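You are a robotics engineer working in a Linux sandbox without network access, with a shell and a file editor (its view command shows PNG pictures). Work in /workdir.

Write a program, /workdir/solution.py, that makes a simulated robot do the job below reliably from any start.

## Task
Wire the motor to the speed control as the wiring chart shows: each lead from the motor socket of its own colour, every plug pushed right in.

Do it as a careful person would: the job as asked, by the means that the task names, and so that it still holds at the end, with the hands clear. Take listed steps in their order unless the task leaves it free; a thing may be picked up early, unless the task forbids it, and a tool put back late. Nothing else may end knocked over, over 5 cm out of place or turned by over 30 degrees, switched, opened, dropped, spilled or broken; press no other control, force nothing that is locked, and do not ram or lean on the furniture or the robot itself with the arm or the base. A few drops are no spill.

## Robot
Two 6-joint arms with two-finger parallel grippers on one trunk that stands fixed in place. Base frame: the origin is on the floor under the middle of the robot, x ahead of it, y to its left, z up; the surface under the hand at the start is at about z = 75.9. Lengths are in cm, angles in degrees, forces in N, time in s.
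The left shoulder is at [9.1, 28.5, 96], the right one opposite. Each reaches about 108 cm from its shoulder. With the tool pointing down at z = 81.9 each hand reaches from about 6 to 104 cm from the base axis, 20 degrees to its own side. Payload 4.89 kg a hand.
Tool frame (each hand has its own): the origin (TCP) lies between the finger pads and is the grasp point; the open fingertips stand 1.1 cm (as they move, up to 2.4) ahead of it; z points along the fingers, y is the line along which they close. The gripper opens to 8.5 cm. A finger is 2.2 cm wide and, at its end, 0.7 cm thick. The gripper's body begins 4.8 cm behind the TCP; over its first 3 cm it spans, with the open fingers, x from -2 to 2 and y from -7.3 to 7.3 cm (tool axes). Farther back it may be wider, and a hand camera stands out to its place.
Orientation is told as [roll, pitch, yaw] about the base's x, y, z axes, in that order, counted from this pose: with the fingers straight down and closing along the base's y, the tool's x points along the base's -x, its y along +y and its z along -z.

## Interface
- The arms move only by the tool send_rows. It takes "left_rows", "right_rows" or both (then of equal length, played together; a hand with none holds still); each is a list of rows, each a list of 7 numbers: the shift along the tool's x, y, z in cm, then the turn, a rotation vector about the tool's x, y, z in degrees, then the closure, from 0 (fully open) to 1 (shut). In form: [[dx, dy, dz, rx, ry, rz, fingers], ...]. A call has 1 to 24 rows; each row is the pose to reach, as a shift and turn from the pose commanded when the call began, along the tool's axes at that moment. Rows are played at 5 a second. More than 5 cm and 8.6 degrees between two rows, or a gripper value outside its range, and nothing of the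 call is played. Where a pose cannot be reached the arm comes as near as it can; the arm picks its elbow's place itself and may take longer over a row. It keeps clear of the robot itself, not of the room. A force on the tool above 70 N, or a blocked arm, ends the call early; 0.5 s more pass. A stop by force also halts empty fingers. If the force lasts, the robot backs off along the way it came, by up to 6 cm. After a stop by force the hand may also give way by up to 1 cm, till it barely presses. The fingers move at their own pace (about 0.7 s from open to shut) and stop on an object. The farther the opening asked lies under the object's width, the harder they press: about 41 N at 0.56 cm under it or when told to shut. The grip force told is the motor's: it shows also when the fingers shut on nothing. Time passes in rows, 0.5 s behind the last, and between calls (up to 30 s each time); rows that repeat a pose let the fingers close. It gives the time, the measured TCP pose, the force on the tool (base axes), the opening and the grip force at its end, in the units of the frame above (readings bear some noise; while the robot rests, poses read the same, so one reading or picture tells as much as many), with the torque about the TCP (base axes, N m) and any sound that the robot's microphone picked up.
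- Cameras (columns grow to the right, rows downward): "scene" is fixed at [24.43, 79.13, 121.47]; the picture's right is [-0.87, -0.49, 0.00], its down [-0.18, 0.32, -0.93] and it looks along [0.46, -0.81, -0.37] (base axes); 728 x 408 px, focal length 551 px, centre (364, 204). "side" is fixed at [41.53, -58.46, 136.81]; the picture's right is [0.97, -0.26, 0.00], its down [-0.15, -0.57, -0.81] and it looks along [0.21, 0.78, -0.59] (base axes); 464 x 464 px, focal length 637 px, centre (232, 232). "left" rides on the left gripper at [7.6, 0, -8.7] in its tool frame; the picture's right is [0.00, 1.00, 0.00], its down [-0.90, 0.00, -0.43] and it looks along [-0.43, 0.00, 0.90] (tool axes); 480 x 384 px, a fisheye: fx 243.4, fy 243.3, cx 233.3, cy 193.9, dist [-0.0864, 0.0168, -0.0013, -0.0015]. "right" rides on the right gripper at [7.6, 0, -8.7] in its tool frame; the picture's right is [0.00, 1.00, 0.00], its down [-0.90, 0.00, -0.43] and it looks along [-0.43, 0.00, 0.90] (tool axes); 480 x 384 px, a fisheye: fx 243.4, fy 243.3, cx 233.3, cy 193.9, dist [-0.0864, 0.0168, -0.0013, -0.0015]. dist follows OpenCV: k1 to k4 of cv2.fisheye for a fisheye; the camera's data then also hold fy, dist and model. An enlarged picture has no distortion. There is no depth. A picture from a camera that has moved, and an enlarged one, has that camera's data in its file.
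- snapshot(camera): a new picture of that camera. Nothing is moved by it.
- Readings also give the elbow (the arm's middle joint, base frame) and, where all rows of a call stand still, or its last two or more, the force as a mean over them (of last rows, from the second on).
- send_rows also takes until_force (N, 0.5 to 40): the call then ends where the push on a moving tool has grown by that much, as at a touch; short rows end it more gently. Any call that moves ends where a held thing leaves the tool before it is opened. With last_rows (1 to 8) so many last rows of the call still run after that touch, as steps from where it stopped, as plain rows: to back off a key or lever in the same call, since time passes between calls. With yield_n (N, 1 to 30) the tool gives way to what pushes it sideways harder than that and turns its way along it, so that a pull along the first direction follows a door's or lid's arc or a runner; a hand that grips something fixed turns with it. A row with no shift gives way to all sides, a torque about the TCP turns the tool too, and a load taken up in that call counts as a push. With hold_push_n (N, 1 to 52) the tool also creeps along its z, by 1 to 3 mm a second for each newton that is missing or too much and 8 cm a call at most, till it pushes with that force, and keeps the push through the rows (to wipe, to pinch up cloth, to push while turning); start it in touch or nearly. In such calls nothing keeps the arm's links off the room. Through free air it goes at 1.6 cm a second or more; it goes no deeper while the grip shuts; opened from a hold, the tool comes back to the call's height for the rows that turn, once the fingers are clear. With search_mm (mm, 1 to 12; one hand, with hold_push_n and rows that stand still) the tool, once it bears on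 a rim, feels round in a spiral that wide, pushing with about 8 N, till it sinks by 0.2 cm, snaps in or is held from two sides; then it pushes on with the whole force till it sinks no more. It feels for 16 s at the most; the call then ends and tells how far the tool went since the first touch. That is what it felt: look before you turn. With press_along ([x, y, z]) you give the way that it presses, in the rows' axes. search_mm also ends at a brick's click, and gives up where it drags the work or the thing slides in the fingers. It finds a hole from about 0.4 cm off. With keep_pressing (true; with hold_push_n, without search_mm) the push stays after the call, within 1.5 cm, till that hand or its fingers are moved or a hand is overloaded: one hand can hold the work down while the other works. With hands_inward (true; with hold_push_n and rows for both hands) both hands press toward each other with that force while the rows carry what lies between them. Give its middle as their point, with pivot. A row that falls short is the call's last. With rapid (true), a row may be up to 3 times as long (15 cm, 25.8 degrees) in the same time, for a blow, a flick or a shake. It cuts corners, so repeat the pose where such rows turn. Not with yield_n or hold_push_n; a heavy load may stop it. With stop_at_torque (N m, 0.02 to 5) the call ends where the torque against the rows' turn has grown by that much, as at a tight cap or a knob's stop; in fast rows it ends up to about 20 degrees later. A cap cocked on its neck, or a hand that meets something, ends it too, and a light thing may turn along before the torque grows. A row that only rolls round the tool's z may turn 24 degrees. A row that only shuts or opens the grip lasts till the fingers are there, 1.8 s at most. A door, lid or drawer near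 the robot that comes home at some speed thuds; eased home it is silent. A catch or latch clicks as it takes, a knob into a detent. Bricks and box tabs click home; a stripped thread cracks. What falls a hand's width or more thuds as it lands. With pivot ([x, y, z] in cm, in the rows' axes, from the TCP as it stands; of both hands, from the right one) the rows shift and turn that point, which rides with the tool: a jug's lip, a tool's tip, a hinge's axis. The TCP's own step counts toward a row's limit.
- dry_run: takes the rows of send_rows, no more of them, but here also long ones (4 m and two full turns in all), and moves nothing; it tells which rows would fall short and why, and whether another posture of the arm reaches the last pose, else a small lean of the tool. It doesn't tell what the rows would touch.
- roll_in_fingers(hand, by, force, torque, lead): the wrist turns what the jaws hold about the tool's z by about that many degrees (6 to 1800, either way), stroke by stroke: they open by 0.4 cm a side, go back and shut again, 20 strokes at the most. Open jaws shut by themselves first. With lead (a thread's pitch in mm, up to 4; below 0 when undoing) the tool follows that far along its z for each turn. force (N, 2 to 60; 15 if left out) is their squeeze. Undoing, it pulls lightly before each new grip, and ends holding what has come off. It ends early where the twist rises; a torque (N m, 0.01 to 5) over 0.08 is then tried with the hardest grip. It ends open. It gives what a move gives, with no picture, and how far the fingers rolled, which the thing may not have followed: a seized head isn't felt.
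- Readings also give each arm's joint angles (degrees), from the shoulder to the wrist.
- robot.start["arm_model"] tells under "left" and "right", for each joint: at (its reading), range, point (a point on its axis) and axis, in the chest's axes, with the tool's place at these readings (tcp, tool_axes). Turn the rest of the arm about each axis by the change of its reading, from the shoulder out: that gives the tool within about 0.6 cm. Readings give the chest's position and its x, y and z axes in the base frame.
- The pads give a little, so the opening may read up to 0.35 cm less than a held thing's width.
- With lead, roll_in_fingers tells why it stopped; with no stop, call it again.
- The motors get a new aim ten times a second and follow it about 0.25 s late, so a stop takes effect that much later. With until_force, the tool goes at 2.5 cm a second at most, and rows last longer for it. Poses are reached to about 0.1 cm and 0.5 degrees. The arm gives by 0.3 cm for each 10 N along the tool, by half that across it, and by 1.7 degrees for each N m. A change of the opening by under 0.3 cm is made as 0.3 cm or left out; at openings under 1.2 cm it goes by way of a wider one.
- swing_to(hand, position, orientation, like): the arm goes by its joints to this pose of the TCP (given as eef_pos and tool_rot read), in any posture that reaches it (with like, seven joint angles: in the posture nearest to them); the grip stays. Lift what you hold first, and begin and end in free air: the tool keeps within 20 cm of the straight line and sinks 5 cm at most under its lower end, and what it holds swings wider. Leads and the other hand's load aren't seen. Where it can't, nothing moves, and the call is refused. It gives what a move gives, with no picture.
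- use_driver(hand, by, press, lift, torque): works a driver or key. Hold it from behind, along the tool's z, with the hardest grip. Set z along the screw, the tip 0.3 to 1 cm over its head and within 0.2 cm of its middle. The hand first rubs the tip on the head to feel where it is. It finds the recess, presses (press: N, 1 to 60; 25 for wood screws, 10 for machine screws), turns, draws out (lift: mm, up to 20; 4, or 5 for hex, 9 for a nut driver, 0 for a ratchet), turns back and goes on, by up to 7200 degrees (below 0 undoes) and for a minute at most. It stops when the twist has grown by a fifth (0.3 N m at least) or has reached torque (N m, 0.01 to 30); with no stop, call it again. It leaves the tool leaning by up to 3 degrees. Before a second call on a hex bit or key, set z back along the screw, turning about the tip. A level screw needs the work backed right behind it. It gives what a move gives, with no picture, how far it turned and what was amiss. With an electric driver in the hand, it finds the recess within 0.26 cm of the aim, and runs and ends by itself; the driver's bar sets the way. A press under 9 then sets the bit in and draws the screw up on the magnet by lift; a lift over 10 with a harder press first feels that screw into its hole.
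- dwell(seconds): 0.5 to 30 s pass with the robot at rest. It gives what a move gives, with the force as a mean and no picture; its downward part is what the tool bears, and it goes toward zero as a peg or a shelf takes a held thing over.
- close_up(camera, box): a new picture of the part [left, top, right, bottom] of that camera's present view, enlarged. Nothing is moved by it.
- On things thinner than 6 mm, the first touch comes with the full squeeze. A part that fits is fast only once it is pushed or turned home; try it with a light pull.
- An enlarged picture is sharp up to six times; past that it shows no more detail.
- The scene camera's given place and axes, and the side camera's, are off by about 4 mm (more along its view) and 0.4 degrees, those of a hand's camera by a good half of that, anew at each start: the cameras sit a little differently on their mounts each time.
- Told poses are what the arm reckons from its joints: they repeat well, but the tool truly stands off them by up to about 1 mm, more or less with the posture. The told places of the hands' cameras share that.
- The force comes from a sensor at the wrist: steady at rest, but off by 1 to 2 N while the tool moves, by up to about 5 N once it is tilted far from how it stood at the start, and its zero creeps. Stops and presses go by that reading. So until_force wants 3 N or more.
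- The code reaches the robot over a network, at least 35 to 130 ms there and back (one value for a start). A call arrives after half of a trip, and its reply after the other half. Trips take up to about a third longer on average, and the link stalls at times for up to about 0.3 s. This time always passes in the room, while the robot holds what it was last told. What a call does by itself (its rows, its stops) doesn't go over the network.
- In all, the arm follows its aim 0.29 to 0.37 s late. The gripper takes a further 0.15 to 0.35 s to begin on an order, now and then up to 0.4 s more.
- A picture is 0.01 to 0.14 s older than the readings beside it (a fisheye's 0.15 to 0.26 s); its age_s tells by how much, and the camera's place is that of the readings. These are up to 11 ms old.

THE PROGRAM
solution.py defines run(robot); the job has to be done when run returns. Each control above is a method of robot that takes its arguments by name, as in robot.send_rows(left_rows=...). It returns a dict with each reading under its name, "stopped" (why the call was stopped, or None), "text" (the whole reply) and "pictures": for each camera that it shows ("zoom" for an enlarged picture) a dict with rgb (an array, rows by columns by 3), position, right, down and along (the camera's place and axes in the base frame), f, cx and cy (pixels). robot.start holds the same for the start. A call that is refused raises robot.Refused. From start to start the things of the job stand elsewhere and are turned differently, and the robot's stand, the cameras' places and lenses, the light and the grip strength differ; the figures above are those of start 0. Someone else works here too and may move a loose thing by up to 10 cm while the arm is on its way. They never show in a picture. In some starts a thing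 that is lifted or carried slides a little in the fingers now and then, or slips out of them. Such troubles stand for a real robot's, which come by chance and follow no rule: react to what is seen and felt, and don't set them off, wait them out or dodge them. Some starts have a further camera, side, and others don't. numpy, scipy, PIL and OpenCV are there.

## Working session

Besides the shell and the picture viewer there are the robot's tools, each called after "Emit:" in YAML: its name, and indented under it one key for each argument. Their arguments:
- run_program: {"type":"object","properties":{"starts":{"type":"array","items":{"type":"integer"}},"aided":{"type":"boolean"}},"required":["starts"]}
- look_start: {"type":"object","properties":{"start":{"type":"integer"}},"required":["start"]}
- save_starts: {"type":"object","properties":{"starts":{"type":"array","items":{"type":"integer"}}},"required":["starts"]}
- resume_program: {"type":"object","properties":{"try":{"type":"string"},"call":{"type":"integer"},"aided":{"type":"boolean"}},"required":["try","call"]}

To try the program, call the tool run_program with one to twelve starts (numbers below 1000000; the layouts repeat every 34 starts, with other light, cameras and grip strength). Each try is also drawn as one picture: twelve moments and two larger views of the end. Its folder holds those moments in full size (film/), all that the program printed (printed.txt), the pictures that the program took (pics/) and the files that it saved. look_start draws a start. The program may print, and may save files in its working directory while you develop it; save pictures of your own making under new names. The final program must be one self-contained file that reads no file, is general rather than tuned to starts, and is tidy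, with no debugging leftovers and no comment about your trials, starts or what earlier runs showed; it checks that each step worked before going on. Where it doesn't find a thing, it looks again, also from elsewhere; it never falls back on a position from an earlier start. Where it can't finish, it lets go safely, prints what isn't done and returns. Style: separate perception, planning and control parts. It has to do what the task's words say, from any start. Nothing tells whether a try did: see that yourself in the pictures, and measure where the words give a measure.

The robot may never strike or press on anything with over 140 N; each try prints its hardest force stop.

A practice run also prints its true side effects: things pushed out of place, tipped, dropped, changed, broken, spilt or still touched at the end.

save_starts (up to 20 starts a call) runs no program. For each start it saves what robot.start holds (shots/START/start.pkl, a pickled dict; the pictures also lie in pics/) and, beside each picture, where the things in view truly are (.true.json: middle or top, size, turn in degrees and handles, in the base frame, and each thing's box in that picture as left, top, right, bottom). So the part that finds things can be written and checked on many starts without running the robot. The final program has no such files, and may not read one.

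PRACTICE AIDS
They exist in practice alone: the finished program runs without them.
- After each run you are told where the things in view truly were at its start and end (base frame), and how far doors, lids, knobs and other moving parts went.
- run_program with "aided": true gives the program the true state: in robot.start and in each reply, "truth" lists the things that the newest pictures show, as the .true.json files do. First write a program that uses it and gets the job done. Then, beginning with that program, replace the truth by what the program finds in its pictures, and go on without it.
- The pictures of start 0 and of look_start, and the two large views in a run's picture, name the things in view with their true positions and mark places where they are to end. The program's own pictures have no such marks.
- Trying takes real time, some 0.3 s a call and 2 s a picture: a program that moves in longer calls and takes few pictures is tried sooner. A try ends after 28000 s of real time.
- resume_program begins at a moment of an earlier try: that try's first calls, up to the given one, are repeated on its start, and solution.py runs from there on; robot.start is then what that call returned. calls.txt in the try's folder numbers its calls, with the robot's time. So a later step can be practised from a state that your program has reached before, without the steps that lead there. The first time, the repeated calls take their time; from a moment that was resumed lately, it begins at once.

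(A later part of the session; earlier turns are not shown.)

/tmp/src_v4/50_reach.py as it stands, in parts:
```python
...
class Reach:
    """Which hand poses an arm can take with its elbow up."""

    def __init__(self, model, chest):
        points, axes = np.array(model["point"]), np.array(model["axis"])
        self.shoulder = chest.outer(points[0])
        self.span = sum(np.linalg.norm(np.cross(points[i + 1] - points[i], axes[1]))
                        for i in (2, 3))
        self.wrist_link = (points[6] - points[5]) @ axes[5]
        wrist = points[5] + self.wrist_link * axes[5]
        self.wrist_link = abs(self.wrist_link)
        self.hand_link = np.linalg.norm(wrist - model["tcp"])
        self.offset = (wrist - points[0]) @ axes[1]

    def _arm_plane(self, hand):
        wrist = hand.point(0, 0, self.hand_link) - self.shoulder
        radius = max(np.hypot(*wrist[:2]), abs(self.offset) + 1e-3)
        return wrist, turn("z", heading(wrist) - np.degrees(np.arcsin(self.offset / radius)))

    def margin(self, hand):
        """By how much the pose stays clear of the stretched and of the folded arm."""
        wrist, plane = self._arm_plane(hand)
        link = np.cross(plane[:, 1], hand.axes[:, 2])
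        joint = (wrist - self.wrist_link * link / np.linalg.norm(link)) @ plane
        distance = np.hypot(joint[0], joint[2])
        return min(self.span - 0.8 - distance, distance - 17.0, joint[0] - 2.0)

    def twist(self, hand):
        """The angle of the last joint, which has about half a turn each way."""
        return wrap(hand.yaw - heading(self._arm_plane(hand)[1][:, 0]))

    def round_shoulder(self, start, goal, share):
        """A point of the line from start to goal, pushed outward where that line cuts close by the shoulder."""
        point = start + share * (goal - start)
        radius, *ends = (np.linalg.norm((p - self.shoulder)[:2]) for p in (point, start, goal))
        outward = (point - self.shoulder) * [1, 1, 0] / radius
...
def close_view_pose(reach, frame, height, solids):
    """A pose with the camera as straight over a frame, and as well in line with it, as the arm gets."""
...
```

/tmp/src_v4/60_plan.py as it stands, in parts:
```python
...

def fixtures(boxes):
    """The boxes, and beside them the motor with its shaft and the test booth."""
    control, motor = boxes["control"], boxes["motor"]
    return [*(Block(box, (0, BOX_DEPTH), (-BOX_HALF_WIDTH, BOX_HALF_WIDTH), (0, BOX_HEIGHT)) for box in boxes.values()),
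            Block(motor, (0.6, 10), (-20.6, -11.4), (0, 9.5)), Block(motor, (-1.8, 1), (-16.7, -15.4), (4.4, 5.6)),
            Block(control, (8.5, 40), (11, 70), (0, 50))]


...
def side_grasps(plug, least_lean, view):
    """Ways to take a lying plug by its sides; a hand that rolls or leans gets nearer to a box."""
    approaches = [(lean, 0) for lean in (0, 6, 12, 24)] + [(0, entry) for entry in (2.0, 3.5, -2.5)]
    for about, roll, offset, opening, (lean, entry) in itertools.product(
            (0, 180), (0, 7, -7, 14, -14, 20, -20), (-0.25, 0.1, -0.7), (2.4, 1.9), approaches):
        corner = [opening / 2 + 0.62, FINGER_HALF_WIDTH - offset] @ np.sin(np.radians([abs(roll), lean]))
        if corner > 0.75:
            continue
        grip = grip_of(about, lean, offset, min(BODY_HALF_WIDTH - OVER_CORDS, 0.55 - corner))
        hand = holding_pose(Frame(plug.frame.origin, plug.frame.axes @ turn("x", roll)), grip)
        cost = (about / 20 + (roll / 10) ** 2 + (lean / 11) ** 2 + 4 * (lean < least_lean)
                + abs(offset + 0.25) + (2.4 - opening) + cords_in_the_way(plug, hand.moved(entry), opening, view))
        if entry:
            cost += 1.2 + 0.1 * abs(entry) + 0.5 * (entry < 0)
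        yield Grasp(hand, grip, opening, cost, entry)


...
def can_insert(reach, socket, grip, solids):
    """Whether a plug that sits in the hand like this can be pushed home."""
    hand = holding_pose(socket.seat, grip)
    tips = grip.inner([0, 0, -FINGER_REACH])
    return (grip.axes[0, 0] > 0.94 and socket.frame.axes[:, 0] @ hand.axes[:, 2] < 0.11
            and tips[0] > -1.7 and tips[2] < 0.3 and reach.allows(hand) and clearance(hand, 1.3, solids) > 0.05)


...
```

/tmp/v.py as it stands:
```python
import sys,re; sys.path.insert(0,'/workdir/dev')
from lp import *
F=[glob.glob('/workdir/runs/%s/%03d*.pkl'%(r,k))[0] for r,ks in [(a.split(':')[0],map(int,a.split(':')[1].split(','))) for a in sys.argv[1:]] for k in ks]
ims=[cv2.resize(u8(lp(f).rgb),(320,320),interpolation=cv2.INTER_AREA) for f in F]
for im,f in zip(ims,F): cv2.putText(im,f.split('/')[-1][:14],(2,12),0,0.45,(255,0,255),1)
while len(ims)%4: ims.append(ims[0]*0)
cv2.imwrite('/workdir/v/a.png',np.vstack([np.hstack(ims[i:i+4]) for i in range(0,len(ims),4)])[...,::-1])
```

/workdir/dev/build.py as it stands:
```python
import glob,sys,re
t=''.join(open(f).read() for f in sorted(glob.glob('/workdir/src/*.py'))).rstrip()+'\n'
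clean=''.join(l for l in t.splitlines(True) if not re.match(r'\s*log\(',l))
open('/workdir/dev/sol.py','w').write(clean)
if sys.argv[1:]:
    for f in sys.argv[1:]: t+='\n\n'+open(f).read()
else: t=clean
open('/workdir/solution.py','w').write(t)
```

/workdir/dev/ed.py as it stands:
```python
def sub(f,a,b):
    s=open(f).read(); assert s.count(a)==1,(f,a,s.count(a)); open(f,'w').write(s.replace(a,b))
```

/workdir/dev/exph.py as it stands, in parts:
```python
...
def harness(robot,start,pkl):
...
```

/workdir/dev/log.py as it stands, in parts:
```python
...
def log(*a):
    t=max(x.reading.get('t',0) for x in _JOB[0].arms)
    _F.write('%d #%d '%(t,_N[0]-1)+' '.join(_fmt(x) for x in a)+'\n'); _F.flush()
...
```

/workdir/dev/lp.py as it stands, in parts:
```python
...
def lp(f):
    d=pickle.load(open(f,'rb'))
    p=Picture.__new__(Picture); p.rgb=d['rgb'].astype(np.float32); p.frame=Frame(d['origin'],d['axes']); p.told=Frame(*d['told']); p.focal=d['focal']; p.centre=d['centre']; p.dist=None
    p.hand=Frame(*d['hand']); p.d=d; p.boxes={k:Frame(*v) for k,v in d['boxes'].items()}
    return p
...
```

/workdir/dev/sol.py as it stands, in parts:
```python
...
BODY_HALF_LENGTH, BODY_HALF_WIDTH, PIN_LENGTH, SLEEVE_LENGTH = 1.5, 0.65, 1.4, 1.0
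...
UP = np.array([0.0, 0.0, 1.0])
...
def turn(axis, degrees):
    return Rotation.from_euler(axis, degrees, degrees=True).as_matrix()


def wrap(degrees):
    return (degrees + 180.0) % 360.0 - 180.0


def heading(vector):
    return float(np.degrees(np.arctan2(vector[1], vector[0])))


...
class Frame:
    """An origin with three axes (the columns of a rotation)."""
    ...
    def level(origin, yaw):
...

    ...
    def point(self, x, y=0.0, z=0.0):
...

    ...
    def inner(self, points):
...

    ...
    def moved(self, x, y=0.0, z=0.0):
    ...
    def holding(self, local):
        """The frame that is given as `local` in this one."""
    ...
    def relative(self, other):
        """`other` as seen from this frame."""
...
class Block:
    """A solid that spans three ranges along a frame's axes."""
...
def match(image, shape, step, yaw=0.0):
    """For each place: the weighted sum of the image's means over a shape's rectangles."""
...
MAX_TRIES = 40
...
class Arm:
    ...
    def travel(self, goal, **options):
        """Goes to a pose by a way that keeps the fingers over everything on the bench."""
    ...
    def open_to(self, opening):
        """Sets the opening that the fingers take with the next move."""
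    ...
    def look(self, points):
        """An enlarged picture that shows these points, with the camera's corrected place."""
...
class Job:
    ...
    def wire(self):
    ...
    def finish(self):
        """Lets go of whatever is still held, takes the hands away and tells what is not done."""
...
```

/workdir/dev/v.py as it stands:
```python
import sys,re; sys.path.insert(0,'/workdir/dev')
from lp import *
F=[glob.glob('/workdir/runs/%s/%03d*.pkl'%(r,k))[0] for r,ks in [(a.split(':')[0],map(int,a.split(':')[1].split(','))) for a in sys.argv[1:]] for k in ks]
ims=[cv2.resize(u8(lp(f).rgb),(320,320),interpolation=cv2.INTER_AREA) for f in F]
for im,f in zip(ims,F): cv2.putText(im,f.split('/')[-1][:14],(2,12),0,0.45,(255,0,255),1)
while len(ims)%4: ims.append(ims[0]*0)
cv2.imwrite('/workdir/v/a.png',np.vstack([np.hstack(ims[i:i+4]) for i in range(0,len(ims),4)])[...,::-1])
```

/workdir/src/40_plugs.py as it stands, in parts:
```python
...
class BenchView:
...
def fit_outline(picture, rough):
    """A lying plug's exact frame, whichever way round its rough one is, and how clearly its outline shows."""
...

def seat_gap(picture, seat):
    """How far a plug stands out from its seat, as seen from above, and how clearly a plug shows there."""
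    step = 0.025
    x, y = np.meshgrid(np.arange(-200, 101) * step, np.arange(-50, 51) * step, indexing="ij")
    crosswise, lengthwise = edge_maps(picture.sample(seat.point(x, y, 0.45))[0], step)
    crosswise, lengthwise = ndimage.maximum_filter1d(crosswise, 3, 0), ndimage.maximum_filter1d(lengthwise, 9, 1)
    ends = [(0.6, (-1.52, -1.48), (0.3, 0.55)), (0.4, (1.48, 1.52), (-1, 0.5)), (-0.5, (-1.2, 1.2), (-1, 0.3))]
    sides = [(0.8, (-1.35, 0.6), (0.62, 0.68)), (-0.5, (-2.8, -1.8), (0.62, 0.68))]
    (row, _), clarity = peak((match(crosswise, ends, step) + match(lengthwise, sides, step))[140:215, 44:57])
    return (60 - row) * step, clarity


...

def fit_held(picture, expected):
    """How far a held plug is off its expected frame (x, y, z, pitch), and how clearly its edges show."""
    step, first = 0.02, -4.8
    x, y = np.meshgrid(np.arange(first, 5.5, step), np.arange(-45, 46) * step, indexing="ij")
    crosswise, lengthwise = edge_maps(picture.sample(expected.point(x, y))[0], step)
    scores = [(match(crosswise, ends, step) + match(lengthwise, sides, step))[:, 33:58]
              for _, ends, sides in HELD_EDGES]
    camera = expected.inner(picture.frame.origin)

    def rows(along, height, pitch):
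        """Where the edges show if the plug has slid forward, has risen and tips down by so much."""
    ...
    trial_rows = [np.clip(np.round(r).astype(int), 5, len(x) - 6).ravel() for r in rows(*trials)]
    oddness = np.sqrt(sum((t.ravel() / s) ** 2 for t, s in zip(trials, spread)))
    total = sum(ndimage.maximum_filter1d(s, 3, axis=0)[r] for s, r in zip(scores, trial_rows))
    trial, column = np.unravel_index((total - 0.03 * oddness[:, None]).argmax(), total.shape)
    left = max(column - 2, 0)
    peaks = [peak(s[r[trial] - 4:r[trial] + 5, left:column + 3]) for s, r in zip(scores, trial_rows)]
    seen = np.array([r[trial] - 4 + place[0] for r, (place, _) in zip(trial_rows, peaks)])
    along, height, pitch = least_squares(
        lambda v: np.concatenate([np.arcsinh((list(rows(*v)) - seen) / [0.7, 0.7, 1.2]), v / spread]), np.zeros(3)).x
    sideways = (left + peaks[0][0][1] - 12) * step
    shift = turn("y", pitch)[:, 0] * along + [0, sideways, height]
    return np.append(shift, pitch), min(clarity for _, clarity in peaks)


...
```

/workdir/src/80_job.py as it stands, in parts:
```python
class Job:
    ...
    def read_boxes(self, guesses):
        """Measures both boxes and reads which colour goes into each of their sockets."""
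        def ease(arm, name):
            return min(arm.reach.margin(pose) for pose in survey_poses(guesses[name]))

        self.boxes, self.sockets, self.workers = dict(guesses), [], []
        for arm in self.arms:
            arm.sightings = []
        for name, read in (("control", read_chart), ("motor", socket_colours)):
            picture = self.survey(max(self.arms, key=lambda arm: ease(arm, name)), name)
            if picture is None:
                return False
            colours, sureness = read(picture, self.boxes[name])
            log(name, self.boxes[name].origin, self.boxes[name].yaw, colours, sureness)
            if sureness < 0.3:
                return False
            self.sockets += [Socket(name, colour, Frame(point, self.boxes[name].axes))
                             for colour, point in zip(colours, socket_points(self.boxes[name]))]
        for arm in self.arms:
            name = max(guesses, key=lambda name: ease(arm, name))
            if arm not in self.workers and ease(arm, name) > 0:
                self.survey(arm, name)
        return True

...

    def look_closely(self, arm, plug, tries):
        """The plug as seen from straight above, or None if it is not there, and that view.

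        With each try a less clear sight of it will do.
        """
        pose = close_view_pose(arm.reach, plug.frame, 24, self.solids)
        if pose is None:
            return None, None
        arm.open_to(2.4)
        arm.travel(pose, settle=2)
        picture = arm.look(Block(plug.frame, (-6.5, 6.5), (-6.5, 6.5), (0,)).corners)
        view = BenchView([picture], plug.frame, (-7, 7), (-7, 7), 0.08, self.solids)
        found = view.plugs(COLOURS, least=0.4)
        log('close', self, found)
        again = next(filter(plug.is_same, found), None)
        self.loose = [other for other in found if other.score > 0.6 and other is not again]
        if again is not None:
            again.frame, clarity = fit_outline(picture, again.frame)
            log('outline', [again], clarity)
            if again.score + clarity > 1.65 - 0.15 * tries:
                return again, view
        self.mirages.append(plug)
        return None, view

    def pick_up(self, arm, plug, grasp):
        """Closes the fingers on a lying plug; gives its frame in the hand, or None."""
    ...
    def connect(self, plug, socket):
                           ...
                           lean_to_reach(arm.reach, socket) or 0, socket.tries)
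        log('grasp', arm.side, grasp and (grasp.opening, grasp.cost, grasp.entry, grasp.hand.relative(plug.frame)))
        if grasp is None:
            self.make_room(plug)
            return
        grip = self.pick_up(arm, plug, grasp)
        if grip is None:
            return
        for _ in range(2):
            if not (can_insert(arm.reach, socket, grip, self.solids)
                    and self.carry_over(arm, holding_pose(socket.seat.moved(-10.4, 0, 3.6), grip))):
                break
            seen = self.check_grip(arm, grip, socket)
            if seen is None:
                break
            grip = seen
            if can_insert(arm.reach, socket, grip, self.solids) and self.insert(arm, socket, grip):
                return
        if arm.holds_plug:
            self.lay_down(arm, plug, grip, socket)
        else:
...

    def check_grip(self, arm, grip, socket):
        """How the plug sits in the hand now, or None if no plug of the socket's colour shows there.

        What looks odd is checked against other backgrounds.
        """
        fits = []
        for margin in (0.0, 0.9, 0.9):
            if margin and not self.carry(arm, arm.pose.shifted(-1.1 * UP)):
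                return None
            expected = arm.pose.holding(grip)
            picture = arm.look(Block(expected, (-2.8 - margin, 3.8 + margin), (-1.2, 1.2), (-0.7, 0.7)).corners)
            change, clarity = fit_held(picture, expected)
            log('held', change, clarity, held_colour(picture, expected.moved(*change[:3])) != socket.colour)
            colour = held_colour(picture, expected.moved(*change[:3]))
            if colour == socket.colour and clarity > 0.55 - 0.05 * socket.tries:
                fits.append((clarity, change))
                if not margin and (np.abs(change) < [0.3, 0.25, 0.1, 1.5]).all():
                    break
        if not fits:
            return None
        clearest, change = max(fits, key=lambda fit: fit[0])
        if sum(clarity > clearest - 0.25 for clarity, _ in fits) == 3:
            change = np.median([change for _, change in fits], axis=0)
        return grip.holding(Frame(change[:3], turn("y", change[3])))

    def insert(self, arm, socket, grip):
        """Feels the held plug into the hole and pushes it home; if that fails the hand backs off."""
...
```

```bash
cd /workdir; cat > /tmp/p3.py <<'EOF'
import sys; sys.path.insert(0,'/workdir/dev')
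from ed import sub
P='/workdir/src/60_plan.py'; J='/workdir/src/80_job.py'; G='/workdir/src/40_plugs.py'; R='/workdir/src/50_reach.py'
# wrist and booth
sub(R,'''    """Which hand poses an arm can take with its elbow up."""
''','''    """Which hand poses an arm can take with its elbow up and its wrist clear of tall obstacles."""
''')
sub(R,'''        self.offset = (wrist - points[0]) @ axes[1]

    def _arm_plane(self, hand):
        wrist = hand.point(0, 0, self.hand_link) - self.shoulder
        radius = max(np.hypot(*wrist[:2]), abs(self.offset) + 1e-3)
        return wrist, turn("z", heading(wrist) - np.degrees(np.arcsin(self.offset / radius)))

    def margin(self, hand):
        """By how much the pose stays clear of the stretched and of the folded arm."""
        wrist, plane = self._arm_plane(hand)
        link = np.cross(plane[:, 1], hand.axes[:, 2])
        joint = (wrist - self.wrist_link * link / np.linalg.norm(link)) @ plane
        distance = np.hypot(joint[0], joint[2])
        return min(self.span - 0.8 - distance, distance - 17.0, joint[0] - 2.0)

    def twist(self, hand):
        """The angle of the last joint, which has about half a turn each way."""
        return wrap(hand.yaw - heading(self._arm_plane(hand)[1][:, 0]))
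''','''        self.offset = (wrist - points[0]) @ axes[1]
        self.obstacles = []

    def _posture(self, hand):
        """The plane of the upper arm and forearm, and the wrist's joints from the forearm to the hand."""
        last = hand.point(0, 0, self.hand_link)
        radius = max(np.linalg.norm((last - self.shoulder)[:2]), abs(self.offset) + 1e-3)
        plane = Frame.level(self.shoulder, heading(last - self.shoulder) - np.degrees(np.arcsin(self.offset / radius)))
        link = np.cross(plane.axes[:, 1], hand.axes[:, 2])
        middle = last - self.wrist_link * link / np.linalg.norm(link)
        return plane, np.array([middle - self.offset * plane.axes[:, 1], middle, last])

    def margin(self, hand):
        """By how much the pose stays clear of the stretched and of the folded arm, and of the obstacles."""
        plane, wrist = self._posture(hand)
        out, _, up = plane.inner(wrist[0])
        return min(self.span - 0.8 - np.hypot(out, up), np.hypot(out, up) - 17.0, out - 2.0,
                   *(obstacle.distance(wrist) - 6.5 for obstacle in self.obstacles))

    def twist(self, hand):
        """The angle of the last joint, which has about half a turn each way."""
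        return wrap(hand.yaw - self._posture(hand)[0].yaw)
''')
sub(P,'''def fixtures(boxes):
    """The boxes, and beside them the motor with its shaft and the test booth."""
    control, motor = boxes["control"], boxes["motor"]
''','''def booth(control):
    """The tall test booth that stands behind the speed control and to its left."""
    return Block(control, (8.5, 40), (11, 70), (0, 70))


def fixtures(boxes):
    """The boxes, and beside them the motor with its shaft and the test booth."""
    motor = boxes["motor"]
''')
sub(P,"            Block(control, (8.5, 40), (11, 70), (0, 50))]","            booth(boxes[\"control\"])]")
sub(J,'''            arm.sightings = []
''','''            arm.sightings, arm.reach.obstacles = [], [booth(guesses["control"])]
''')
# tilt
sub(G,'''def seat_gap(''','''def tilted(plug, top_view, side_view):
    """A lying plug's frame with the tilt that shows between two pictures, if its cord holds one end up."""
    aside, clarity = fit_outline(side_view, plug)
    planes = [np.cross(picture.frame.origin - frame.origin, frame.axes[:, 0])
              for picture, frame in ((top_view, plug), (side_view, aside))]
    axis = np.cross(*(normal / np.linalg.norm(normal) for normal in planes)) @ plug.axes
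    pitch = np.degrees(np.arctan2(-axis[2] * np.sign(axis[0]), abs(axis[0])))
    log('tilt', pitch, clarity, axis[0])
    if clarity < 1.0 or abs(axis[0]) < 0.12 or not 8 < abs(pitch) < 40:
        return plug
    return Frame(plug.origin + UP * BODY_HALF_LENGTH * np.sin(np.radians(abs(pitch))), plug.axes @ turn("y", pitch))


def seat_gap(''')
sub(J,'''        pose = close_view_pose(arm.reach, plug.frame, 24, self.solids)
        if pose is None:
            return None, None
        arm.open_to(2.4)
        arm.travel(pose, settle=2)
        picture = arm.look(Block(plug.frame, (-6.5, 6.5), (-6.5, 6.5), (0,)).corners)
        view =''','''        picture = self.look_down(arm, plug.frame)
        if picture is None:
            return None, None
        view =''')
sub(J,'''            if again.score + clarity > 1.65 - 0.15 * tries:
                return again, view
''','''            if again.score + clarity > 1.65 - 0.15 * tries:
                if tries > 1 or clarity < 1.6:
                    aside = self.look_down(arm, again.frame, (7, -7)[tries % 2])
                    again.frame = again.frame if aside is None else tilted(again.frame, picture, aside)
                return again, view
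''')
sub(J,'''    def look_closely(''','''    def look_down(self, arm, frame, sideways=0.0):
        """A picture of a place on the bench from above it or from a little to its side, or None."""
        pose = close_view_pose(arm.reach, frame.moved(0, sideways), 24, self.solids)
        if pose is None:
            return None
        arm.open_to(2.4)
        arm.travel(pose, settle=2)
        return arm.look(Block(frame, (-6.5, 6.5), (-6.5, 6.5), (0,)).corners)

    def look_closely(''')
sub(P,'''    approaches = [(lean, 0) for lean in (0, 6, 12, 24)] + [(0, entry) for entry in (2.0, 3.5, -2.5)]
''','''    approaches = [(lean, 0) for lean in (0, 6, 12, 24)]
    if abs(plug.frame.axes[2, 0]) < 0.01:
        approaches += [(0, entry) for entry in (2.0, 3.5, -2.5)]
''')
sub(P,"grip.axes[0, 0] > 0.94 and","grip.axes[0, 0] > 0.92 and")
# held fit
sub(G,'''def fit_held(picture, expected):
    """How far a held plug is off its expected frame (x, y, z, pitch), and how clearly its edges show."""
''','''def fit_held(picture, expected, trust):
    """How far a held plug is off its expected frame (x, y, z, pitch), and how clearly its edges show.

    The edges tell its height only roughly; `trust` (0 to 1) is how much the expected frame counts against them.
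    """
''')
sub(G,'''        lambda v: np.concatenate([np.arcsinh((list(rows(*v)) - seen) / [0.7, 0.7, 1.2]), v / spread]), np.zeros(3)).x''',
'''        lambda v: np.concatenate([np.arcsinh((list(rows(*v)) - seen) / [0.7, 0.7, 1.2]), trust * v / spread]),
        np.zeros(3)).x''')
sub(J,"        for _ in range(2):\n            if not (can_insert","        for trust in (1.0, 0.15):\n            if not (can_insert")
sub(J,"self.check_grip(arm, grip, socket)","self.check_grip(arm, grip, socket, trust)")
sub(J,"def check_grip(self, arm, grip, socket):","def check_grip(self, arm, grip, socket, trust):")
sub(J,"fit_held(picture, expected)","fit_held(picture, expected, trust)")
EOF
python3 /tmp/p3.py; python3 dev/build.py dev/log.py
cat > /tmp/h.py <<'EOF'
import sys,re,collections,inspect; sys.path.insert(0,'/workdir/dev')
from lp import *
np.set_printoptions(suppress=True)
for r,ks in (('024_start85',(195,199,216,206)),('023_start79',(27,31))):
  for k in ks:
    p=lp('/workdir/runs/%s/%03d_check_grip.pkl'%(r,k)); g=Frame(*p.d['note']['grip'])
    print(k,fit_held(p,p.hand.holding(g),0.15)[0].round(2))
for r in ('025_start85','026_start88'):
    P=[lp(f) for f in sorted(glob.glob('/workdir/runs/%s/*.pkl'%r))]; c,o,a=P[0].d['note']['plug']
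    f,_=fit_outline(P[0],Frame(o,a)); print([Rotation.from_matrix(f.relative(tilted(f,P[0],p)).axes).as_euler('xyz',degrees=True)[1].round(1) for p in P[1:]])
EOF
python3 /tmp/h.py
```

```text
195 [-0.13  0.02  0.51 18.1 ]
199 [-0.57  0.    0.43  3.7 ]
216 [-0.52  0.02  0.44  3.59]
206 [-0.17  0.12  0.78 21.72]
27 [-0.07 -0.12  0.41 -1.27]
31 [-0.34 -0.    0.4  -0.18]
[np.float64(12.8), np.float64(12.8), np.float64(14.6), np.float64(13.6)]
[np.float64(19.3), np.float64(16.9), np.float64(19.2), np.float64(20.0)]
```

```bash
cd /workdir; cat > /tmp/e1.py <<'EOF'
def run(robot):
    import os
    s,k,lay=(85,204,17) if 'start85' in os.getcwd() else (88,221,20)
    J,arm=harness(robot,lay,f'/workdir/runs/024_start{s}/{k}_look_closely.pkl')
    for a in J.arms: a.reach.obstacles=[booth(J.bench)]
    global MAX_TRIES; MAX_TRIES=8
    J.wire(); J.finish()
EOF
python3 dev/build.py dev/log.py dev/exph.py /tmp/e1.py
```

```text
(no output)
```

Emit:
resume_program:
  try: "024_start85"
  call: 650

```text
start 85: the program ran to its end; ended at 1370 s after 32 calls; force stops 0; side effects: none; picture: runs/027_start85/film.png
truly, at the start (base frame, cm): yellow patch lead middle [72.6, -18.4, 76.2]; yellow plug middle [66.9, 1.0, 76.5], turned 112.0 degrees; yellow plug middle [79.4, -37.7, 76.5], turned -58.0 degrees; white patch lead middle [70.6, 2.2, 76.3]; white plug middle [73.1, 22.6, 76.5], turned -38.0 degrees; white plug middle [67.1, -18.0, 76.6], turned -102.0 degrees; black patch lead middle [73.1, -12.8, 76.3]; black plug middle [73.2, 7.7, 76.5], turned 44.0 degrees; black plug middle [74.2, -33.1, 76.5], turned -81.0 degrees; blue patch lead middle [77.8, 0.1, 76.2]; blue plug middle [80.0, 20.5, 76.5], turned 113.0 degrees; blue plug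 middle [77.1, -20.3, 76.5], turned -136.0 degrees; red patch lead middle [78.4, -8.6, 76.3]; red plug middle [77.4, 11.9, 76.6], turned 96.0 degrees; red plug middle [78.5, -29.1, 76.5], turned -80.0 degrees
truly, at the end (base frame, cm): yellow patch lead middle [73.0, -11.8, 78.1]; yellow plug middle [81.1, 0.9, 79.9], turned 94.0 degrees; yellow plug middle [81.2, -25.7, 79.9], turned -92.0 degrees; white patch lead middle [73.2, -0.9, 78.2]; white plug middle [81.1, 11.7, 79.9], turned 101.0 degrees; white plug middle [81.2, -14.9, 79.9], turned -96.0 degrees; black patch lead middle [72.8, -10.3, 78.1]; black plug middle [81.2, -2.7, 79.9], turned -72.0 degrees; black plug middle [81.2, -22.1, 79.9], turned -141.0 degrees; blue patch lead middle [72.0, -0.1, 77.8]; blue plug middle [81.1, 8.1, 79.9], turned -92.0 degrees; blue plug middle [81.2, -11.3, 79.9], turned -147.0 degrees; red patch lead middle [72.1, -7.7, 77.6]; red plug middle [81.2, 4.5, 79.9], turned -92.0 degrees; red plug middle [81.2, -18.5, 79.9], turned -90.0 degrees
truly, parts that move: meter switch turns from 0 (shut) to 90 (open) degrees: 0 at the start, 0 to 0 on the way, 0 at the end
```

Emit:
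resume_program:
  try: "024_start88"
  call: 710

```text
start 88: the program ran to its end; ended at 1511 s after 45 calls; force stops 0; side effects: none; picture: runs/028_start88/film.png
truly, at the start (base frame, cm): yellow patch lead middle [67.1, 7.1, 76.2]; yellow plug middle [67.4, 27.6, 76.5], turned 67.0 degrees; yellow plug middle [66.7, -13.4, 76.5], turned -86.0 degrees; white patch lead middle [71.8, 15.5, 76.2]; white plug middle [73.3, 35.9, 76.5], turned 70.0 degrees; white plug middle [70.3, -5.0, 76.5], turned -98.0 degrees; black patch lead middle [76.6, 18.3, 76.2]; black plug middle [78.3, 38.7, 76.5], turned 128.0 degrees; black plug middle [73.7, -2.0, 76.5], turned -109.0 degrees; blue patch lead middle [76.6, 10.2, 76.3]; blue plug middle [74.3, 30.4, 76.5], turned 85.0 degrees; blue plug middle [76.8, -10.3, 76.5], turned -81.0 degrees; red patch lead middle [80.5, 3.6, 76.2]; red plug middle [80.0, 24.1, 76.5], turned 97.0 degrees; red plug middle [81.1, -16.9, 76.5], turned -94.0 degrees
truly, at the end (base frame, cm): yellow patch lead middle [73.0, 2.6, 78.9]; yellow plug middle [81.2, 15.9, 79.9], turned -118.0 degrees; yellow plug middle [81.2, -10.7, 79.9], turned 146.0 degrees; white patch lead middle [72.8, 12.5, 78.9]; white plug middle [81.2, 26.7, 79.9], turned 112.0 degrees; white plug middle [81.2, 0.1, 79.9], turned -119.0 degrees; black patch lead middle [73.4, 3.4, 79.6]; black plug middle [81.2, -7.1, 79.9], turned 89.0 degrees; black plug middle [81.2, 12.3, 79.9], turned -90.0 degrees; blue patch lead middle [71.3, 13.0, 77.8]; blue plug middle [81.2, 23.1, 79.9], turned -145.0 degrees; blue plug middle [81.2, 3.7, 79.9], turned 137.0 degrees; red patch lead middle [71.9, 7.8, 77.8]; red plug middle [81.2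, 19.5, 79.9], turned -159.0 degrees; red plug middle [81.2, -3.5, 79.9], turned -103.0 degrees
truly, parts that move: meter switch turns from 0 (shut) to 90 (open) degrees: 0 at the start, 0 to 0 on the way, 0 at the end
```

```bash
cd /workdir; for d in $(ls -d runs/02[78]_*); do echo == $d; grep -v "plugs \|close \|carry True" $d/log.txt | cut -d' ' -f2- | cut -c1-100 | sed 's/-\?0\.00\b/0/g' | tr '\n' '|' | sed 's/|#[0-9]* NEXT/\nNEXT/g; s/|#[0-9]* /| /g'; echo; done
```

```text
== runs/027_start85
#2 NEXT  [bla -7.8 -8.2 18 0.90] control 0| outline [bla -7.8 -8.3 14 1.10] 1.59| tilt 13.51 1.14 -0.29| grasp left [2.40 0 0 <[0.25 0 -2.22]|[0 0 0]>]| down [-0.01 0.02 0.01] False| grip 1.32 23.90| held [-0.14 0.01 0.02 4.98] 1.10 False| held [-0.14 0.04 0.02 5.11] 1.07 False| held [-0.14 0.04 0.02 5.06] 1.07 False| hole -0.03 1.14| probe 0 0.04 [0.52 -0.03 -0.04] False|   ! heard: snap| push 1.53 True| seats control [[-0.02 1.23] [0.07 1.14] [-0.17 1.16] [0.07 1.14] [0.08 1.05]]| seats motor [[-0.06 1.09] [-0.16 1.33] [-0.15 1.24] [-0.05 1.25] [-0.01 1.23]]|
== runs/028_start88
#2 NEXT  [bla -6.9 -12.6 9 0.86] motor 0| outline [bla -6.7 -12.4 7 1.04] 1.72| grasp right [2.40 0.49 0 <[0.25 0 -2.22]|[7.00 0 0]>]| down [-0.08 -0.01 0] False| grip 1.33 39.30| held [0.20 0 -0.05 9.96] 0.94 False| held [0.17 0.02 -0.05 9.73] 0.94 False| held [0.19 -0.01 -0.05 10.10] 0.94 False| hole 0.06 1.06| probe 0 0.04 [0.65 0.12 0.05] False| push 0.93 False| rock 1.02 False [-21.10 -4.20 3.30]| held [0.72 0.03 -0.50 -8.76] 0.78 True| held [0.15 0.02 0.24 -16.42] 0.90 False| held [-0.41 -0.03 0.56 12.66] 0.99 False| hole 0.05 0.96| probe 0 0.04 [0.52 0.03 -0.03] False|   ! heard: snap| push 1.47 True| seats control [[-0.01 1.30] [-0.02 1.15] [-0.17 1.21] [0.02 1.14] [-0.06 1.08]]| seats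 motor [[-0.07 1.09] [-0.16 1.35] [-0.16 1.27] [-0.05 1.27] [-0.01 1.23]]|
```

```bash
cd /workdir; python3 - <<'EOF'
import sys; sys.path.insert(0,'/workdir/dev')
from ed import sub
sub('/workdir/src/80_job.py',"if tries > 1 or clarity < 1.6:","if tries or clarity < 1.6:")
EOF
cat > dev/odd.py <<'EOF'
"""prints only the tries that were not plain sailing"""
import sys,re,glob
for d in sys.argv[1:]:
    T=open(d+'/log.txt').read().split('NEXT')
    print('==',d[5:],len(T)-1,'tries', open(d+'/printed.txt').read()[:300].strip() if glob.glob(d+'/printed.txt') else '')
    short=[]
    for i,b in enumerate(T[1:]):
        tag=T[i].rsplit('\n',1)[-1].split()[1]
        L=[re.sub(r'^\d+ #\d+ *','',l) for l in b.split('\n')[:-1]]
        tilt=[float(l.split()[1]) for l in L if l.startswith('tilt')]; tl='(t%d)'%tilt[0] if tilt else ''
        L=[l for l in L if not l.startswith(('plugs','close','seats','outline','tilt'))]
        keys=[l.split()[0] for l in L[1:]]
        if keys.count('push')==1 and keys.count('probe')<=2 and keys.count('hole')==1 and 'rock' not in keys and 'spot' not in keys and 'True' in L[-1] and 'push' in L[-1]:
            m=re.search(r'\[\S+ (\S+) (\S+)',L[1]); short.append(('p2' if keys.count('probe')==2 else '.')+('h' if keys.count('held')>1 else '')+('e' if float(m.group(2)) else '')+tl); continue
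        if keys==['grasp','down','grip','spot','carry'] and 'True' in L[-1]: short.append('S'+tl); continue
        if keys==['grasp','down','grip','FAULT']: short.append('DROP'+tl); continue
        if 'FAULT' in keys and keys.count('hole')==1 and keys[-1]=='FAULT': short.append(L[-1].split()[1].upper()+tl); continue
        s=' | '.join(l[:130] for l in L if not re.match(r'second|carry True [13]\.\d+ None|! heard: snap$',l))
        s=re.sub(r'-?0\.00\b','0',s); s=re.sub(r'(\d\.\d)0\b',r'\1',s).replace(' False','').replace('<[0.25 0 -2.22]|[0 0 0]>','')
        s=re.sub(r'; the commanded[^|]*','',s).replace('the force on the tool changed by as much as was asked','FORCE'); s=re.sub(r'stopped in row (\d+) \(\w+ hand\):',r'@\1',s)
        s=re.sub(r'probe \S+ \S+ \[(\S+) \S+ (\S+)\]( True)? \| ',r'p\2:\1 ',s); s=re.sub(r'(spot) <\[(\S+ \S+)[^>]*>',r'\1 \2',s)
        print(tag,tl,s); short.append('X')
    print('  ',*short)
EOF
python3 dev/build.py dev/log.py dev/fault.py
```

```text
(no output)
```

Emit:
run_program:
  starts: [72,73,76,77,80,87,119,122]
  aided: true

```text
start 72: the program ran to its end; ended at 653 s after 333 calls; force stops 0; side effects: none; picture: runs/029_start72/film.png
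truly, at the start (base frame, cm): yellow patch lead middle [37.2, -50.0, 76.3]; yellow plug middle [48.6, -33.2, 76.5], turned 51.0 degrees; yellow plug middle [25.6, -66.7, 76.5], turned -61.0 degrees; white patch lead middle [49.6, -39.2, 76.2]; white plug middle [64.4, -25.0, 76.5], turned -61.0 degrees; white plug middle [34.1, -52.5, 76.6], turned -145.0 degrees; black patch lead middle [41.4, -42.6, 76.2]; black plug middle [57.1, -29.6, 76.5], turned 27.0 degrees; black plug middle [26.1, -56.1, 76.5], turned -146.0 degrees; blue patch lead middle [50.3, -43.8, 76.2]; blue plug middle [64.6, -29.1, 76.5], turned 73.0 degrees; blue plug middle [36.0, -58.5, 76.5], turned -149.0 degrees; red patch lead middle [49.1, -51.6, 76.2]; red plug middle [63.8, -37.2, 76.5], turned 10.0 degrees; red plug middle [34.5, -65.9, 76.5], turned -170.0 degrees
truly, at the end (base frame, cm): yellow patch lead middle [42.8, -46.1, 77.9]; yellow plug middle [58.0, -42.6, 79.9], turned 174.0 degrees; yellow plug middle [39.3, -61.4, 79.9], turned 41.0 degrees; white patch lead middle [50.5, -38.7, 77.7]; white plug middle [65.7, -35.0, 79.9], turned 10.0 degrees; white plug middle [46.9, -53.8, 79.9], turned -107.0 degrees; black patch lead middle [41.7, -44.9, 77.9]; black plug middle [55.5, -45.2, 79.9], turned -105.0 degrees; black plug middle [41.8, -58.9, 79.9], turned -139.0 degrees; blue patch lead middle [48.6, -41.6, 77.8]; blue plug middle [63.1, -37.5, 79.9], turned 45.0 degrees; blue plug middle [49.4, -51.3, 79.9], turned 14.0 degrees; red patch lead middle [46.6, -41.2, 77.7]; red plug middle [60.6, -40.1, 79.9], turned -135.0 degrees; red plug middle [44.3, -56.3, 79.9], turned -168.0 degrees
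truly, parts that move: meter switch turns from 0 (shut) to 90 (open) degrees: 0 at the start, 0 to 0 on the way, 0 at the end; red mains switch turns from 0 (shut) to 90 (open) degrees: 0 at the start, 0 to 0 on the way, 0 at the end

start 73: the program ran to its end; ended at 918 s after 485 calls; force stops 0; side effects: none; picture: runs/029_start73/film.png
truly, at the start (base frame, cm): yellow patch lead middle [62.6, -9.3, 76.2]; yellow plug middle [60.7, 11.1, 76.5], turned 57.0 degrees; yellow plug middle [65.2, -29.6, 76.5], turned -95.0 degrees; white patch lead middle [63.5, 1.5, 76.2]; white plug middle [61.7, 22.0, 76.5], turned 67.0 degrees; white plug middle [65.1, -18.9, 76.5], turned -89.0 degrees; black patch lead middle [68.6, -0.1, 76.2]; black plug middle [68.2, 20.4, 76.5], turned 80.0 degrees; black plug middle [68.8, -20.6, 76.5], turned -87.0 degrees; blue patch lead middle [76.6, 8.1, 76.2]; blue plug middle [76.3, 28.7, 76.5], turned 142.0 degrees; blue plug middle [76.8, -12.4, 76.5], turned -133.0 degrees; red patch lead middle [74.8, -0.8, 76.2]; red plug middle [75.6, 19.6, 76.5], turned 91.0 degrees; red plug middle [75.6, -21.2, 76.5], turned -99.0 degrees
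truly, at the end (base frame, cm): yellow patch lead middle [67.4, -8.2, 79.6]; yellow plug middle [76.1, 5.9, 79.9], turned 91.0 degrees; yellow plug middle [76.2, -20.7, 79.9], turned -91.0 degrees; white patch lead middle [67.6, 3.9, 78.7]; white plug middle [76.2, 16.7, 79.9], turned 153.0 degrees; white plug middle [76.2, -9.9, 79.9], turned -90.0 degrees; black patch lead middle [66.3, -7.5, 77.9]; black plug middle [76.2, 2.3, 79.9], turned -122.0 degrees; black plug middle [76.2, -17.1, 79.9], turned -166.0 degrees; blue patch lead middle [66.3, 2.9, 77.7]; blue plug middle [76.2, 13.1, 79.9], turned -94.0 degrees; blue plug middle [76.2, -6.3, 79.9], turned 115.0 degrees; red patch lead middle [66.8, -2.3, 77.9]; red plug middle [76.2, 9.5, 79.9], turned -100.0 degrees; red plug middle [76.2, -13.5, 79.9], turned -172.0 degrees
truly, parts that move: meter switch turns from 0 (shut) to 90 (open) degrees: 0 at the start, 0 to 0 on the way, 0 at the end; red mains switch turns from 0 (shut) to 90 (open) degrees: 0 at the start, 0 to 0 on the way, 0 at the end

start 76: the program ran to its end; ended at 596 s after 294 calls; force stops 0; side effects: patch yellow lead a on the floor; patch yellow lead b on the floor; picture: runs/029_start76/film.png
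truly, at the start (base frame, cm): yellow patch lead middle [67.4, -14.0, 76.2]; yellow plug middle [66.5, 6.5, 76.5], turned 71.0 degrees; yellow plug middle [68.3, -34.5, 76.5], turned -83.0 degrees; white patch lead middle [71.9, 2.8, 76.2]; white plug middle [73.1, 23.3, 76.5], turned 72.0 degrees; white plug middle [70.9, -17.6, 76.5], turned -102.0 degrees; black patch lead middle [72.7, -6.7, 76.3]; black plug middle [66.4, 12.1, 76.5], turned 119.0 degrees; black plug middle [71.7, -26.7, 76.5], turned -73.0 degrees; blue patch lead middle [79.8, 3.6, 76.2]; blue plug middle [82.9, 23.9, 76.5], turned 132.0 degrees; blue plug middle [76.8, -16.7, 76.5], turned -128.0 degrees; red patch lead middle [80.1, -8.7, 76.3]; red plug middle [79.8, 11.8, 76.6], turned 88.0 degrees; red plug middle [80.9, -29.2, 76.5], turned -86.0 degrees
truly, at the end (base frame, cm): yellow patch lead middle [56.4, -52.6, 0.3]; yellow plug middle [63.4, -71.8, 0.6], turned -101.0 degrees; yellow plug middle [52.5, -32.6, 0.6], turned 97.0 degrees; white patch lead middle [72.8, -1.1, 77.7]; white plug middle [81.2, 11.7, 79.9], turned 146.0 degrees; white plug middle [80.6, -14.9, 79.9], turned -134.0 degrees; black patch lead middle [72.6, -10.5, 77.6]; black plug middle [81.2, -2.7, 79.9], turned -34.0 degrees; black plug middle [81.2, -22.1, 79.9], turned -90.0 degrees; blue patch lead middle [70.9, -8.4, 78.6]; blue plug middle [81.2, -11.3, 79.9], turned 12.0 degrees; blue plug middle [80.6, -13.0, 76.5], turned 30.0 degrees; red patch lead middle [72.3, -8.1, 77.7]; red plug middle [81.2, 4.5, 79.9], turned -91.0 degrees; red plug middle [81.2, -18.5, 79.9], turned 66.0 degrees
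truly, parts that move: meter switch turns from 0 (shut) to 90 (open) degrees: 0 at the start, 0 to 0 on the way, 0 at the end; red mains switch turns from 0 (shut) to 90 (open) degrees: 0 at the start, 0 to 0 on the way, 0 at the end
Not done: the yellow lead is not plugged into the control box.
Not done: the yellow lead is not plugged into the motor box.

start 77: the program ran to its end; ended at 761 s after 384 calls; force stops 0; side effects: none; picture: runs/029_start77/film.png
truly, at the start (base frame, cm): yellow patch lead middle [42.7, 37.5, 76.2]; yellow plug middle [28.7, 52.5, 76.5], turned 110.0 degrees; yellow plug middle [56.7, 22.5, 76.5], turned -8.0 degrees; white patch lead middle [37.1, 41.7, 76.2]; white plug middle [22.7, 56.3, 76.5], turned 119.0 degrees; white plug middle [51.4, 27.0, 76.5], turned -90.0 degrees; black patch lead middle [53.9, 36.9, 76.2]; black plug middle [39.0, 51.0, 76.5], turned 126.0 degrees; black plug middle [68.7, 22.7, 76.5], turned -41.0 degrees; blue patch lead middle [49.1, 48.9, 76.3]; blue plug middle [36.2, 64.6, 76.5], turned -156.0 degrees; blue plug middle [61.6, 32.7, 76.6], turned -49.0 degrees; red patch lead middle [53.5, 42.8, 76.3]; red plug middle [39.3, 57.6, 76.5], turned -162.0 degrees; red plug middle [67.9, 28.3, 76.5], turned -118.0 degrees; plain yoke clamp middle [31.0, 105.9, 76.3], turned 67.0 degrees
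truly, at the end (base frame, cm): yellow patch lead middle [52.9, 35.8, 78.5]; yellow plug middle [49.7, 51.0, 79.9], turned 138.0 degrees; yellow plug middle [68.5, 32.2, 79.9], turned -52.0 degrees; white patch lead middle [42.7, 42.2, 77.8]; white plug middle [42.0, 58.6, 79.9], turned 100.0 degrees; white plug middle [57.9, 32.4, 76.8], turned -1.0 degrees; black patch lead middle [52.0, 34.7, 77.8]; black plug middle [52.2, 48.4, 79.9], turned -44.0 degrees; black plug middle [65.9, 34.7, 79.9], turned -150.0 degrees; blue patch lead middle [44.4, 42.2, 77.7]; blue plug middle [44.6, 56.1, 79.9], turned -48.0 degrees; blue plug middle [58.3, 42.4, 79.9], turned 144.0 degrees; red patch lead middle [49.0, 38.5, 77.6]; red plug middle [47.1, 53.5, 79.9], turned -61.0 degrees; red plug middle [63.3, 37.2, 79.9], turned -163.0 degrees
truly, parts that move: meter switch turns from 0 (shut) to 90 (open) degrees: 0 at the start, 0 to 0 on the way, 0 at the end; red mains switch turns from 0 (shut) to 90 (open) degrees: 0 at the start, 0 to 0 on the way, 0 at the end
Not done: the white lead is not plugged into the motor box.

start 80: the program ran to its end; ended at 569 s after 280 calls; force stops 0; side effects: none; picture: runs/029_start80/film.png
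truly, at the start (base frame, cm): yellow patch lead middle [63.1, -3.3, 76.2]; yellow plug middle [63.3, 17.2, 76.5], turned 57.0 degrees; yellow plug middle [63.4, -23.8, 76.5], turned -83.0 degrees; white patch lead middle [70.1, 12.8, 76.3]; white plug middle [75.7, 32.1, 76.5], turned 47.0 degrees; white plug middle [64.1, -6.3, 76.5], turned -99.0 degrees; black patch lead middle [66.5, 3.2, 76.2]; black plug middle [67.0, 23.7, 76.5], turned 78.0 degrees; black plug middle [67.5, -17.2, 76.5], turned -87.0 degrees; blue patch lead middle [70.8, 8.5, 76.3]; blue plug middle [70.9, 29.0, 76.5], turned 99.0 degrees; blue plug middle [70.5, -12.0, 76.5], turned -123.0 degrees; red patch lead middle [74.0, 0.1, 76.2]; red plug middle [75.7, 20.5, 76.5], turned 90.0 degrees; red plug middle [72.4, -20.4, 76.5], turned -101.0 degrees
truly, at the end (base frame, cm): yellow patch lead middle [67.7, -2.3, 78.6]; yellow plug middle [76.2, 10.9, 79.9], turned 132.0 degrees; yellow plug middle [76.2, -15.7, 79.9], turned 178.0 degrees; white patch lead middle [67.8, 8.5, 78.3]; white plug middle [76.2, 21.7, 79.9], turned -158.0 degrees; white plug middle [76.2, -4.9, 79.9], turned -108.0 degrees; black patch lead middle [66.2, -2.3, 77.8]; black plug middle [76.2, 7.3, 79.9], turned -40.0 degrees; black plug middle [76.2, -12.1, 79.9], turned -132.0 degrees; blue patch lead middle [66.4, 7.7, 77.6]; blue plug middle [76.2, 18.1, 79.9], turned 125.0 degrees; blue plug middle [76.2, -1.3, 79.9], turned 110.0 degrees; red patch lead middle [66.9, 2.7, 77.7]; red plug middle [76.2, 14.5, 79.9], turned 141.0 degrees; red plug middle [76.2, -8.5, 79.9], turned 95.0 degrees
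truly, parts that move: meter switch turns from 0 (shut) to 90 (open) degrees: 0 at the start, 0 to 0 on the way, 0 at the end; red mains switch turns from 0 (shut) to 90 (open) degrees: 0 at the start, 0 to 0 on the way, 0 at the end

start 87: the program ran to its end; ended at 644 s after 323 calls; force stops 0; side effects: none; picture: runs/029_start87/film.png
truly, at the start (base frame, cm): yellow patch lead middle [48.5, 30.9, 76.2]; yellow plug middle [33.4, 44.8, 76.5], turned 116.0 degrees; yellow plug middle [63.5, 17.0, 76.5], turned -38.0 degrees; white patch lead middle [47.1, 37.9, 76.2]; white plug middle [32.6, 52.3, 76.5], turned 119.0 degrees; white plug middle [61.6, 23.3, 76.5], turned -49.0 degrees; black patch lead middle [51.6, 38.7, 76.2]; black plug middle [37.1, 53.1, 76.5], turned 125.0 degrees; black plug middle [66.1, 24.1, 76.5], turned -43.0 degrees; blue patch lead middle [50.6, 43.9, 76.2]; blue plug middle [36.1, 58.3, 76.5], turned 160.0 degrees; blue plug middle [65.1, 29.4, 76.5], turned -57.0 degrees; red patch lead middle [55.9, 44.1, 76.2]; red plug middle [42.0, 59.1, 76.5], turned 139.0 degrees; red plug middle [70.0, 29.2, 76.5], turned -53.0 degrees; plain yoke clamp middle [31.0, 105.9, 76.3], turned 67.0 degrees
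truly, at the end (base frame, cm): yellow patch lead middle [52.9, 35.7, 78.8]; yellow plug middle [49.7, 51.0, 79.9], turned 122.0 degrees; yellow plug middle [68.5, 32.2, 79.9], turned 35.0 degrees; white patch lead middle [45.8, 43.0, 78.6]; white plug middle [42.0, 58.6, 79.9], turned -161.0 degrees; white plug middle [60.8, 39.8, 79.8], turned -81.0 degrees; black patch lead middle [52.0, 34.8, 77.9]; black plug middle [52.2, 48.5, 79.9], turned 151.0 degrees; black plug middle [66.0, 34.7, 79.9], turned 158.0 degrees; blue patch lead middle [44.8, 41.9, 77.8]; blue plug middle [44.6, 56.1, 79.9], turned 163.0 degrees; blue plug middle [58.3, 42.4, 79.9], turned -79.0 degrees; red patch lead middle [48.8, 38.7, 77.8]; red plug middle [47.1, 53.5, 79.9], turned 154.0 degrees; red plug middle [63.4, 37.3, 79.9], turned -11.0 degrees
truly, parts that move: meter switch turns from 0 (shut) to 90 (open) degrees: 0 at the start, 0 to 0 on the way, 0 at the end; red mains switch turns from 0 (shut) to 90 (open) degrees: 0 at the start, 0 to 0 on the way, 0 at the end

start 119: the program ran to its end; ended at 723 s after 358 calls; force stops 0; side effects: none; picture: runs/029_start119/film.png
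truly, at the start (base frame, cm): yellow patch lead middle [72.6, -18.4, 76.2]; yellow plug middle [66.9, 1.0, 76.5], turned 112.0 degrees; yellow plug middle [79.4, -37.7, 76.5], turned -58.0 degrees; white patch lead middle [70.6, 2.2, 76.3]; white plug middle [73.1, 22.6, 76.5], turned -38.0 degrees; white plug middle [67.1, -18.0, 76.6], turned -102.0 degrees; black patch lead middle [73.1, -12.8, 76.3]; black plug middle [73.2, 7.7, 76.5], turned 44.0 degrees; black plug middle [74.2, -33.1, 76.5], turned -81.0 degrees; blue patch lead middle [77.8, 0.1, 76.2]; blue plug middle [80.0, 20.5, 76.5], turned 113.0 degrees; blue plug middle [77.1, -20.3, 76.5], turned -136.0 degrees; red patch lead middle [78.4, -8.6, 76.3]; red plug middle [77.4, 11.9, 76.6], turned 96.0 degrees; red plug middle [78.5, -29.1, 76.5], turned -80.0 degrees
truly, at the end (base frame, cm): yellow patch lead middle [72.9, -12.2, 77.9]; yellow plug middle [81.2, 0.9, 79.9], turned 112.0 degrees; yellow plug middle [81.2, -25.7, 79.9], turned -113.0 degrees; white patch lead middle [73.0, -2.0, 77.8]; white plug middle [81.2, 11.7, 79.9], turned -103.0 degrees; white plug middle [81.2, -14.9, 79.9], turned -102.0 degrees; black patch lead middle [72.2, -13.7, 77.9]; black plug middle [81.2, -2.7, 79.9], turned -135.0 degrees; black plug middle [81.2, -22.1, 79.9], turned -139.0 degrees; blue patch lead middle [71.3, -1.0, 77.7]; blue plug middle [81.2, 8.1, 79.9], turned 145.0 degrees; blue plug middle [81.2, -11.3, 79.9], turned 137.0 degrees; red patch lead middle [72.4, -6.8, 78.0]; red plug middle [81.1, 4.5, 79.9], turned -155.0 degrees; red plug middle [81.2, -18.5, 79.9], turned -123.0 degrees
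truly, parts that move: meter switch turns from 0 (shut) to 90 (open) degrees: 0 at the start, 0 to 0 on the way, 0 at the end; red mains switch turns from 0 (shut) to 90 (open) degrees: 0 at the start, 0 to 0 on the way, 0 at the end

start 122: the program ran to its end; ended at 1494 s after 753 calls; force stops 0; side effects: none; picture: runs/029_start122/film.png
truly, at the start (base frame, cm): yellow patch lead middle [67.1, 7.1, 76.2]; yellow plug middle [67.4, 27.6, 76.5], turned 67.0 degrees; yellow plug middle [66.7, -13.4, 76.5], turned -86.0 degrees; white patch lead middle [71.8, 15.5, 76.2]; white plug middle [73.3, 35.9, 76.5], turned 70.0 degrees; white plug middle [70.3, -5.0, 76.5], turned -98.0 degrees; black patch lead middle [76.6, 18.3, 76.2]; black plug middle [78.3, 38.7, 76.5], turned 128.0 degrees; black plug middle [73.7, -2.0, 76.5], turned -109.0 degrees; blue patch lead middle [76.6, 10.2, 76.3]; blue plug middle [74.3, 30.4, 76.5], turned 85.0 degrees; blue plug middle [76.8, -10.3, 76.5], turned -81.0 degrees; red patch lead middle [80.5, 3.6, 76.2]; red plug middle [80.0, 24.1, 76.5], turned 97.0 degrees; red plug middle [81.1, -16.9, 76.5], turned -94.0 degrees
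truly, at the end (base frame, cm): yellow patch lead middle [72.9, 2.9, 78.0]; yellow plug middle [81.2, 15.9, 79.9], turned 145.0 degrees; yellow plug middle [81.2, -10.7, 79.9], turned 166.0 degrees; white patch lead middle [73.1, 13.6, 77.7]; white plug middle [81.2, 26.7, 79.9], turned 167.0 degrees; white plug middle [81.2, 0.1, 79.9], turned -179.0 degrees; black patch lead middle [74.7, 0.6, 78.1]; black plug middle [81.2, -7.1, 79.9], turned 90.0 degrees; black plug middle [81.2, 12.3, 79.9], turned -90.0 degrees; blue patch lead middle [71.3, 13.8, 77.7]; blue plug middle [81.2, 23.1, 79.9], turned 153.0 degrees; blue plug middle [81.2, 3.7, 79.9], turned 100.0 degrees; red patch lead middle [71.9, 7.8, 77.7]; red plug middle [81.2, 19.5, 79.9], turned -95.0 degrees; red plug middle [81.2, -3.5, 79.9], turned -132.0 degrees
truly, parts that move: meter switch turns from 0 (shut) to 90 (open) degrees: 0 at the start, 0 to 0 on the way, 0 at the end; red mains switch turns from 0 (shut) to 90 (open) degrees: 0 at the start, 0 to 0 on the way, 0 at the end
```

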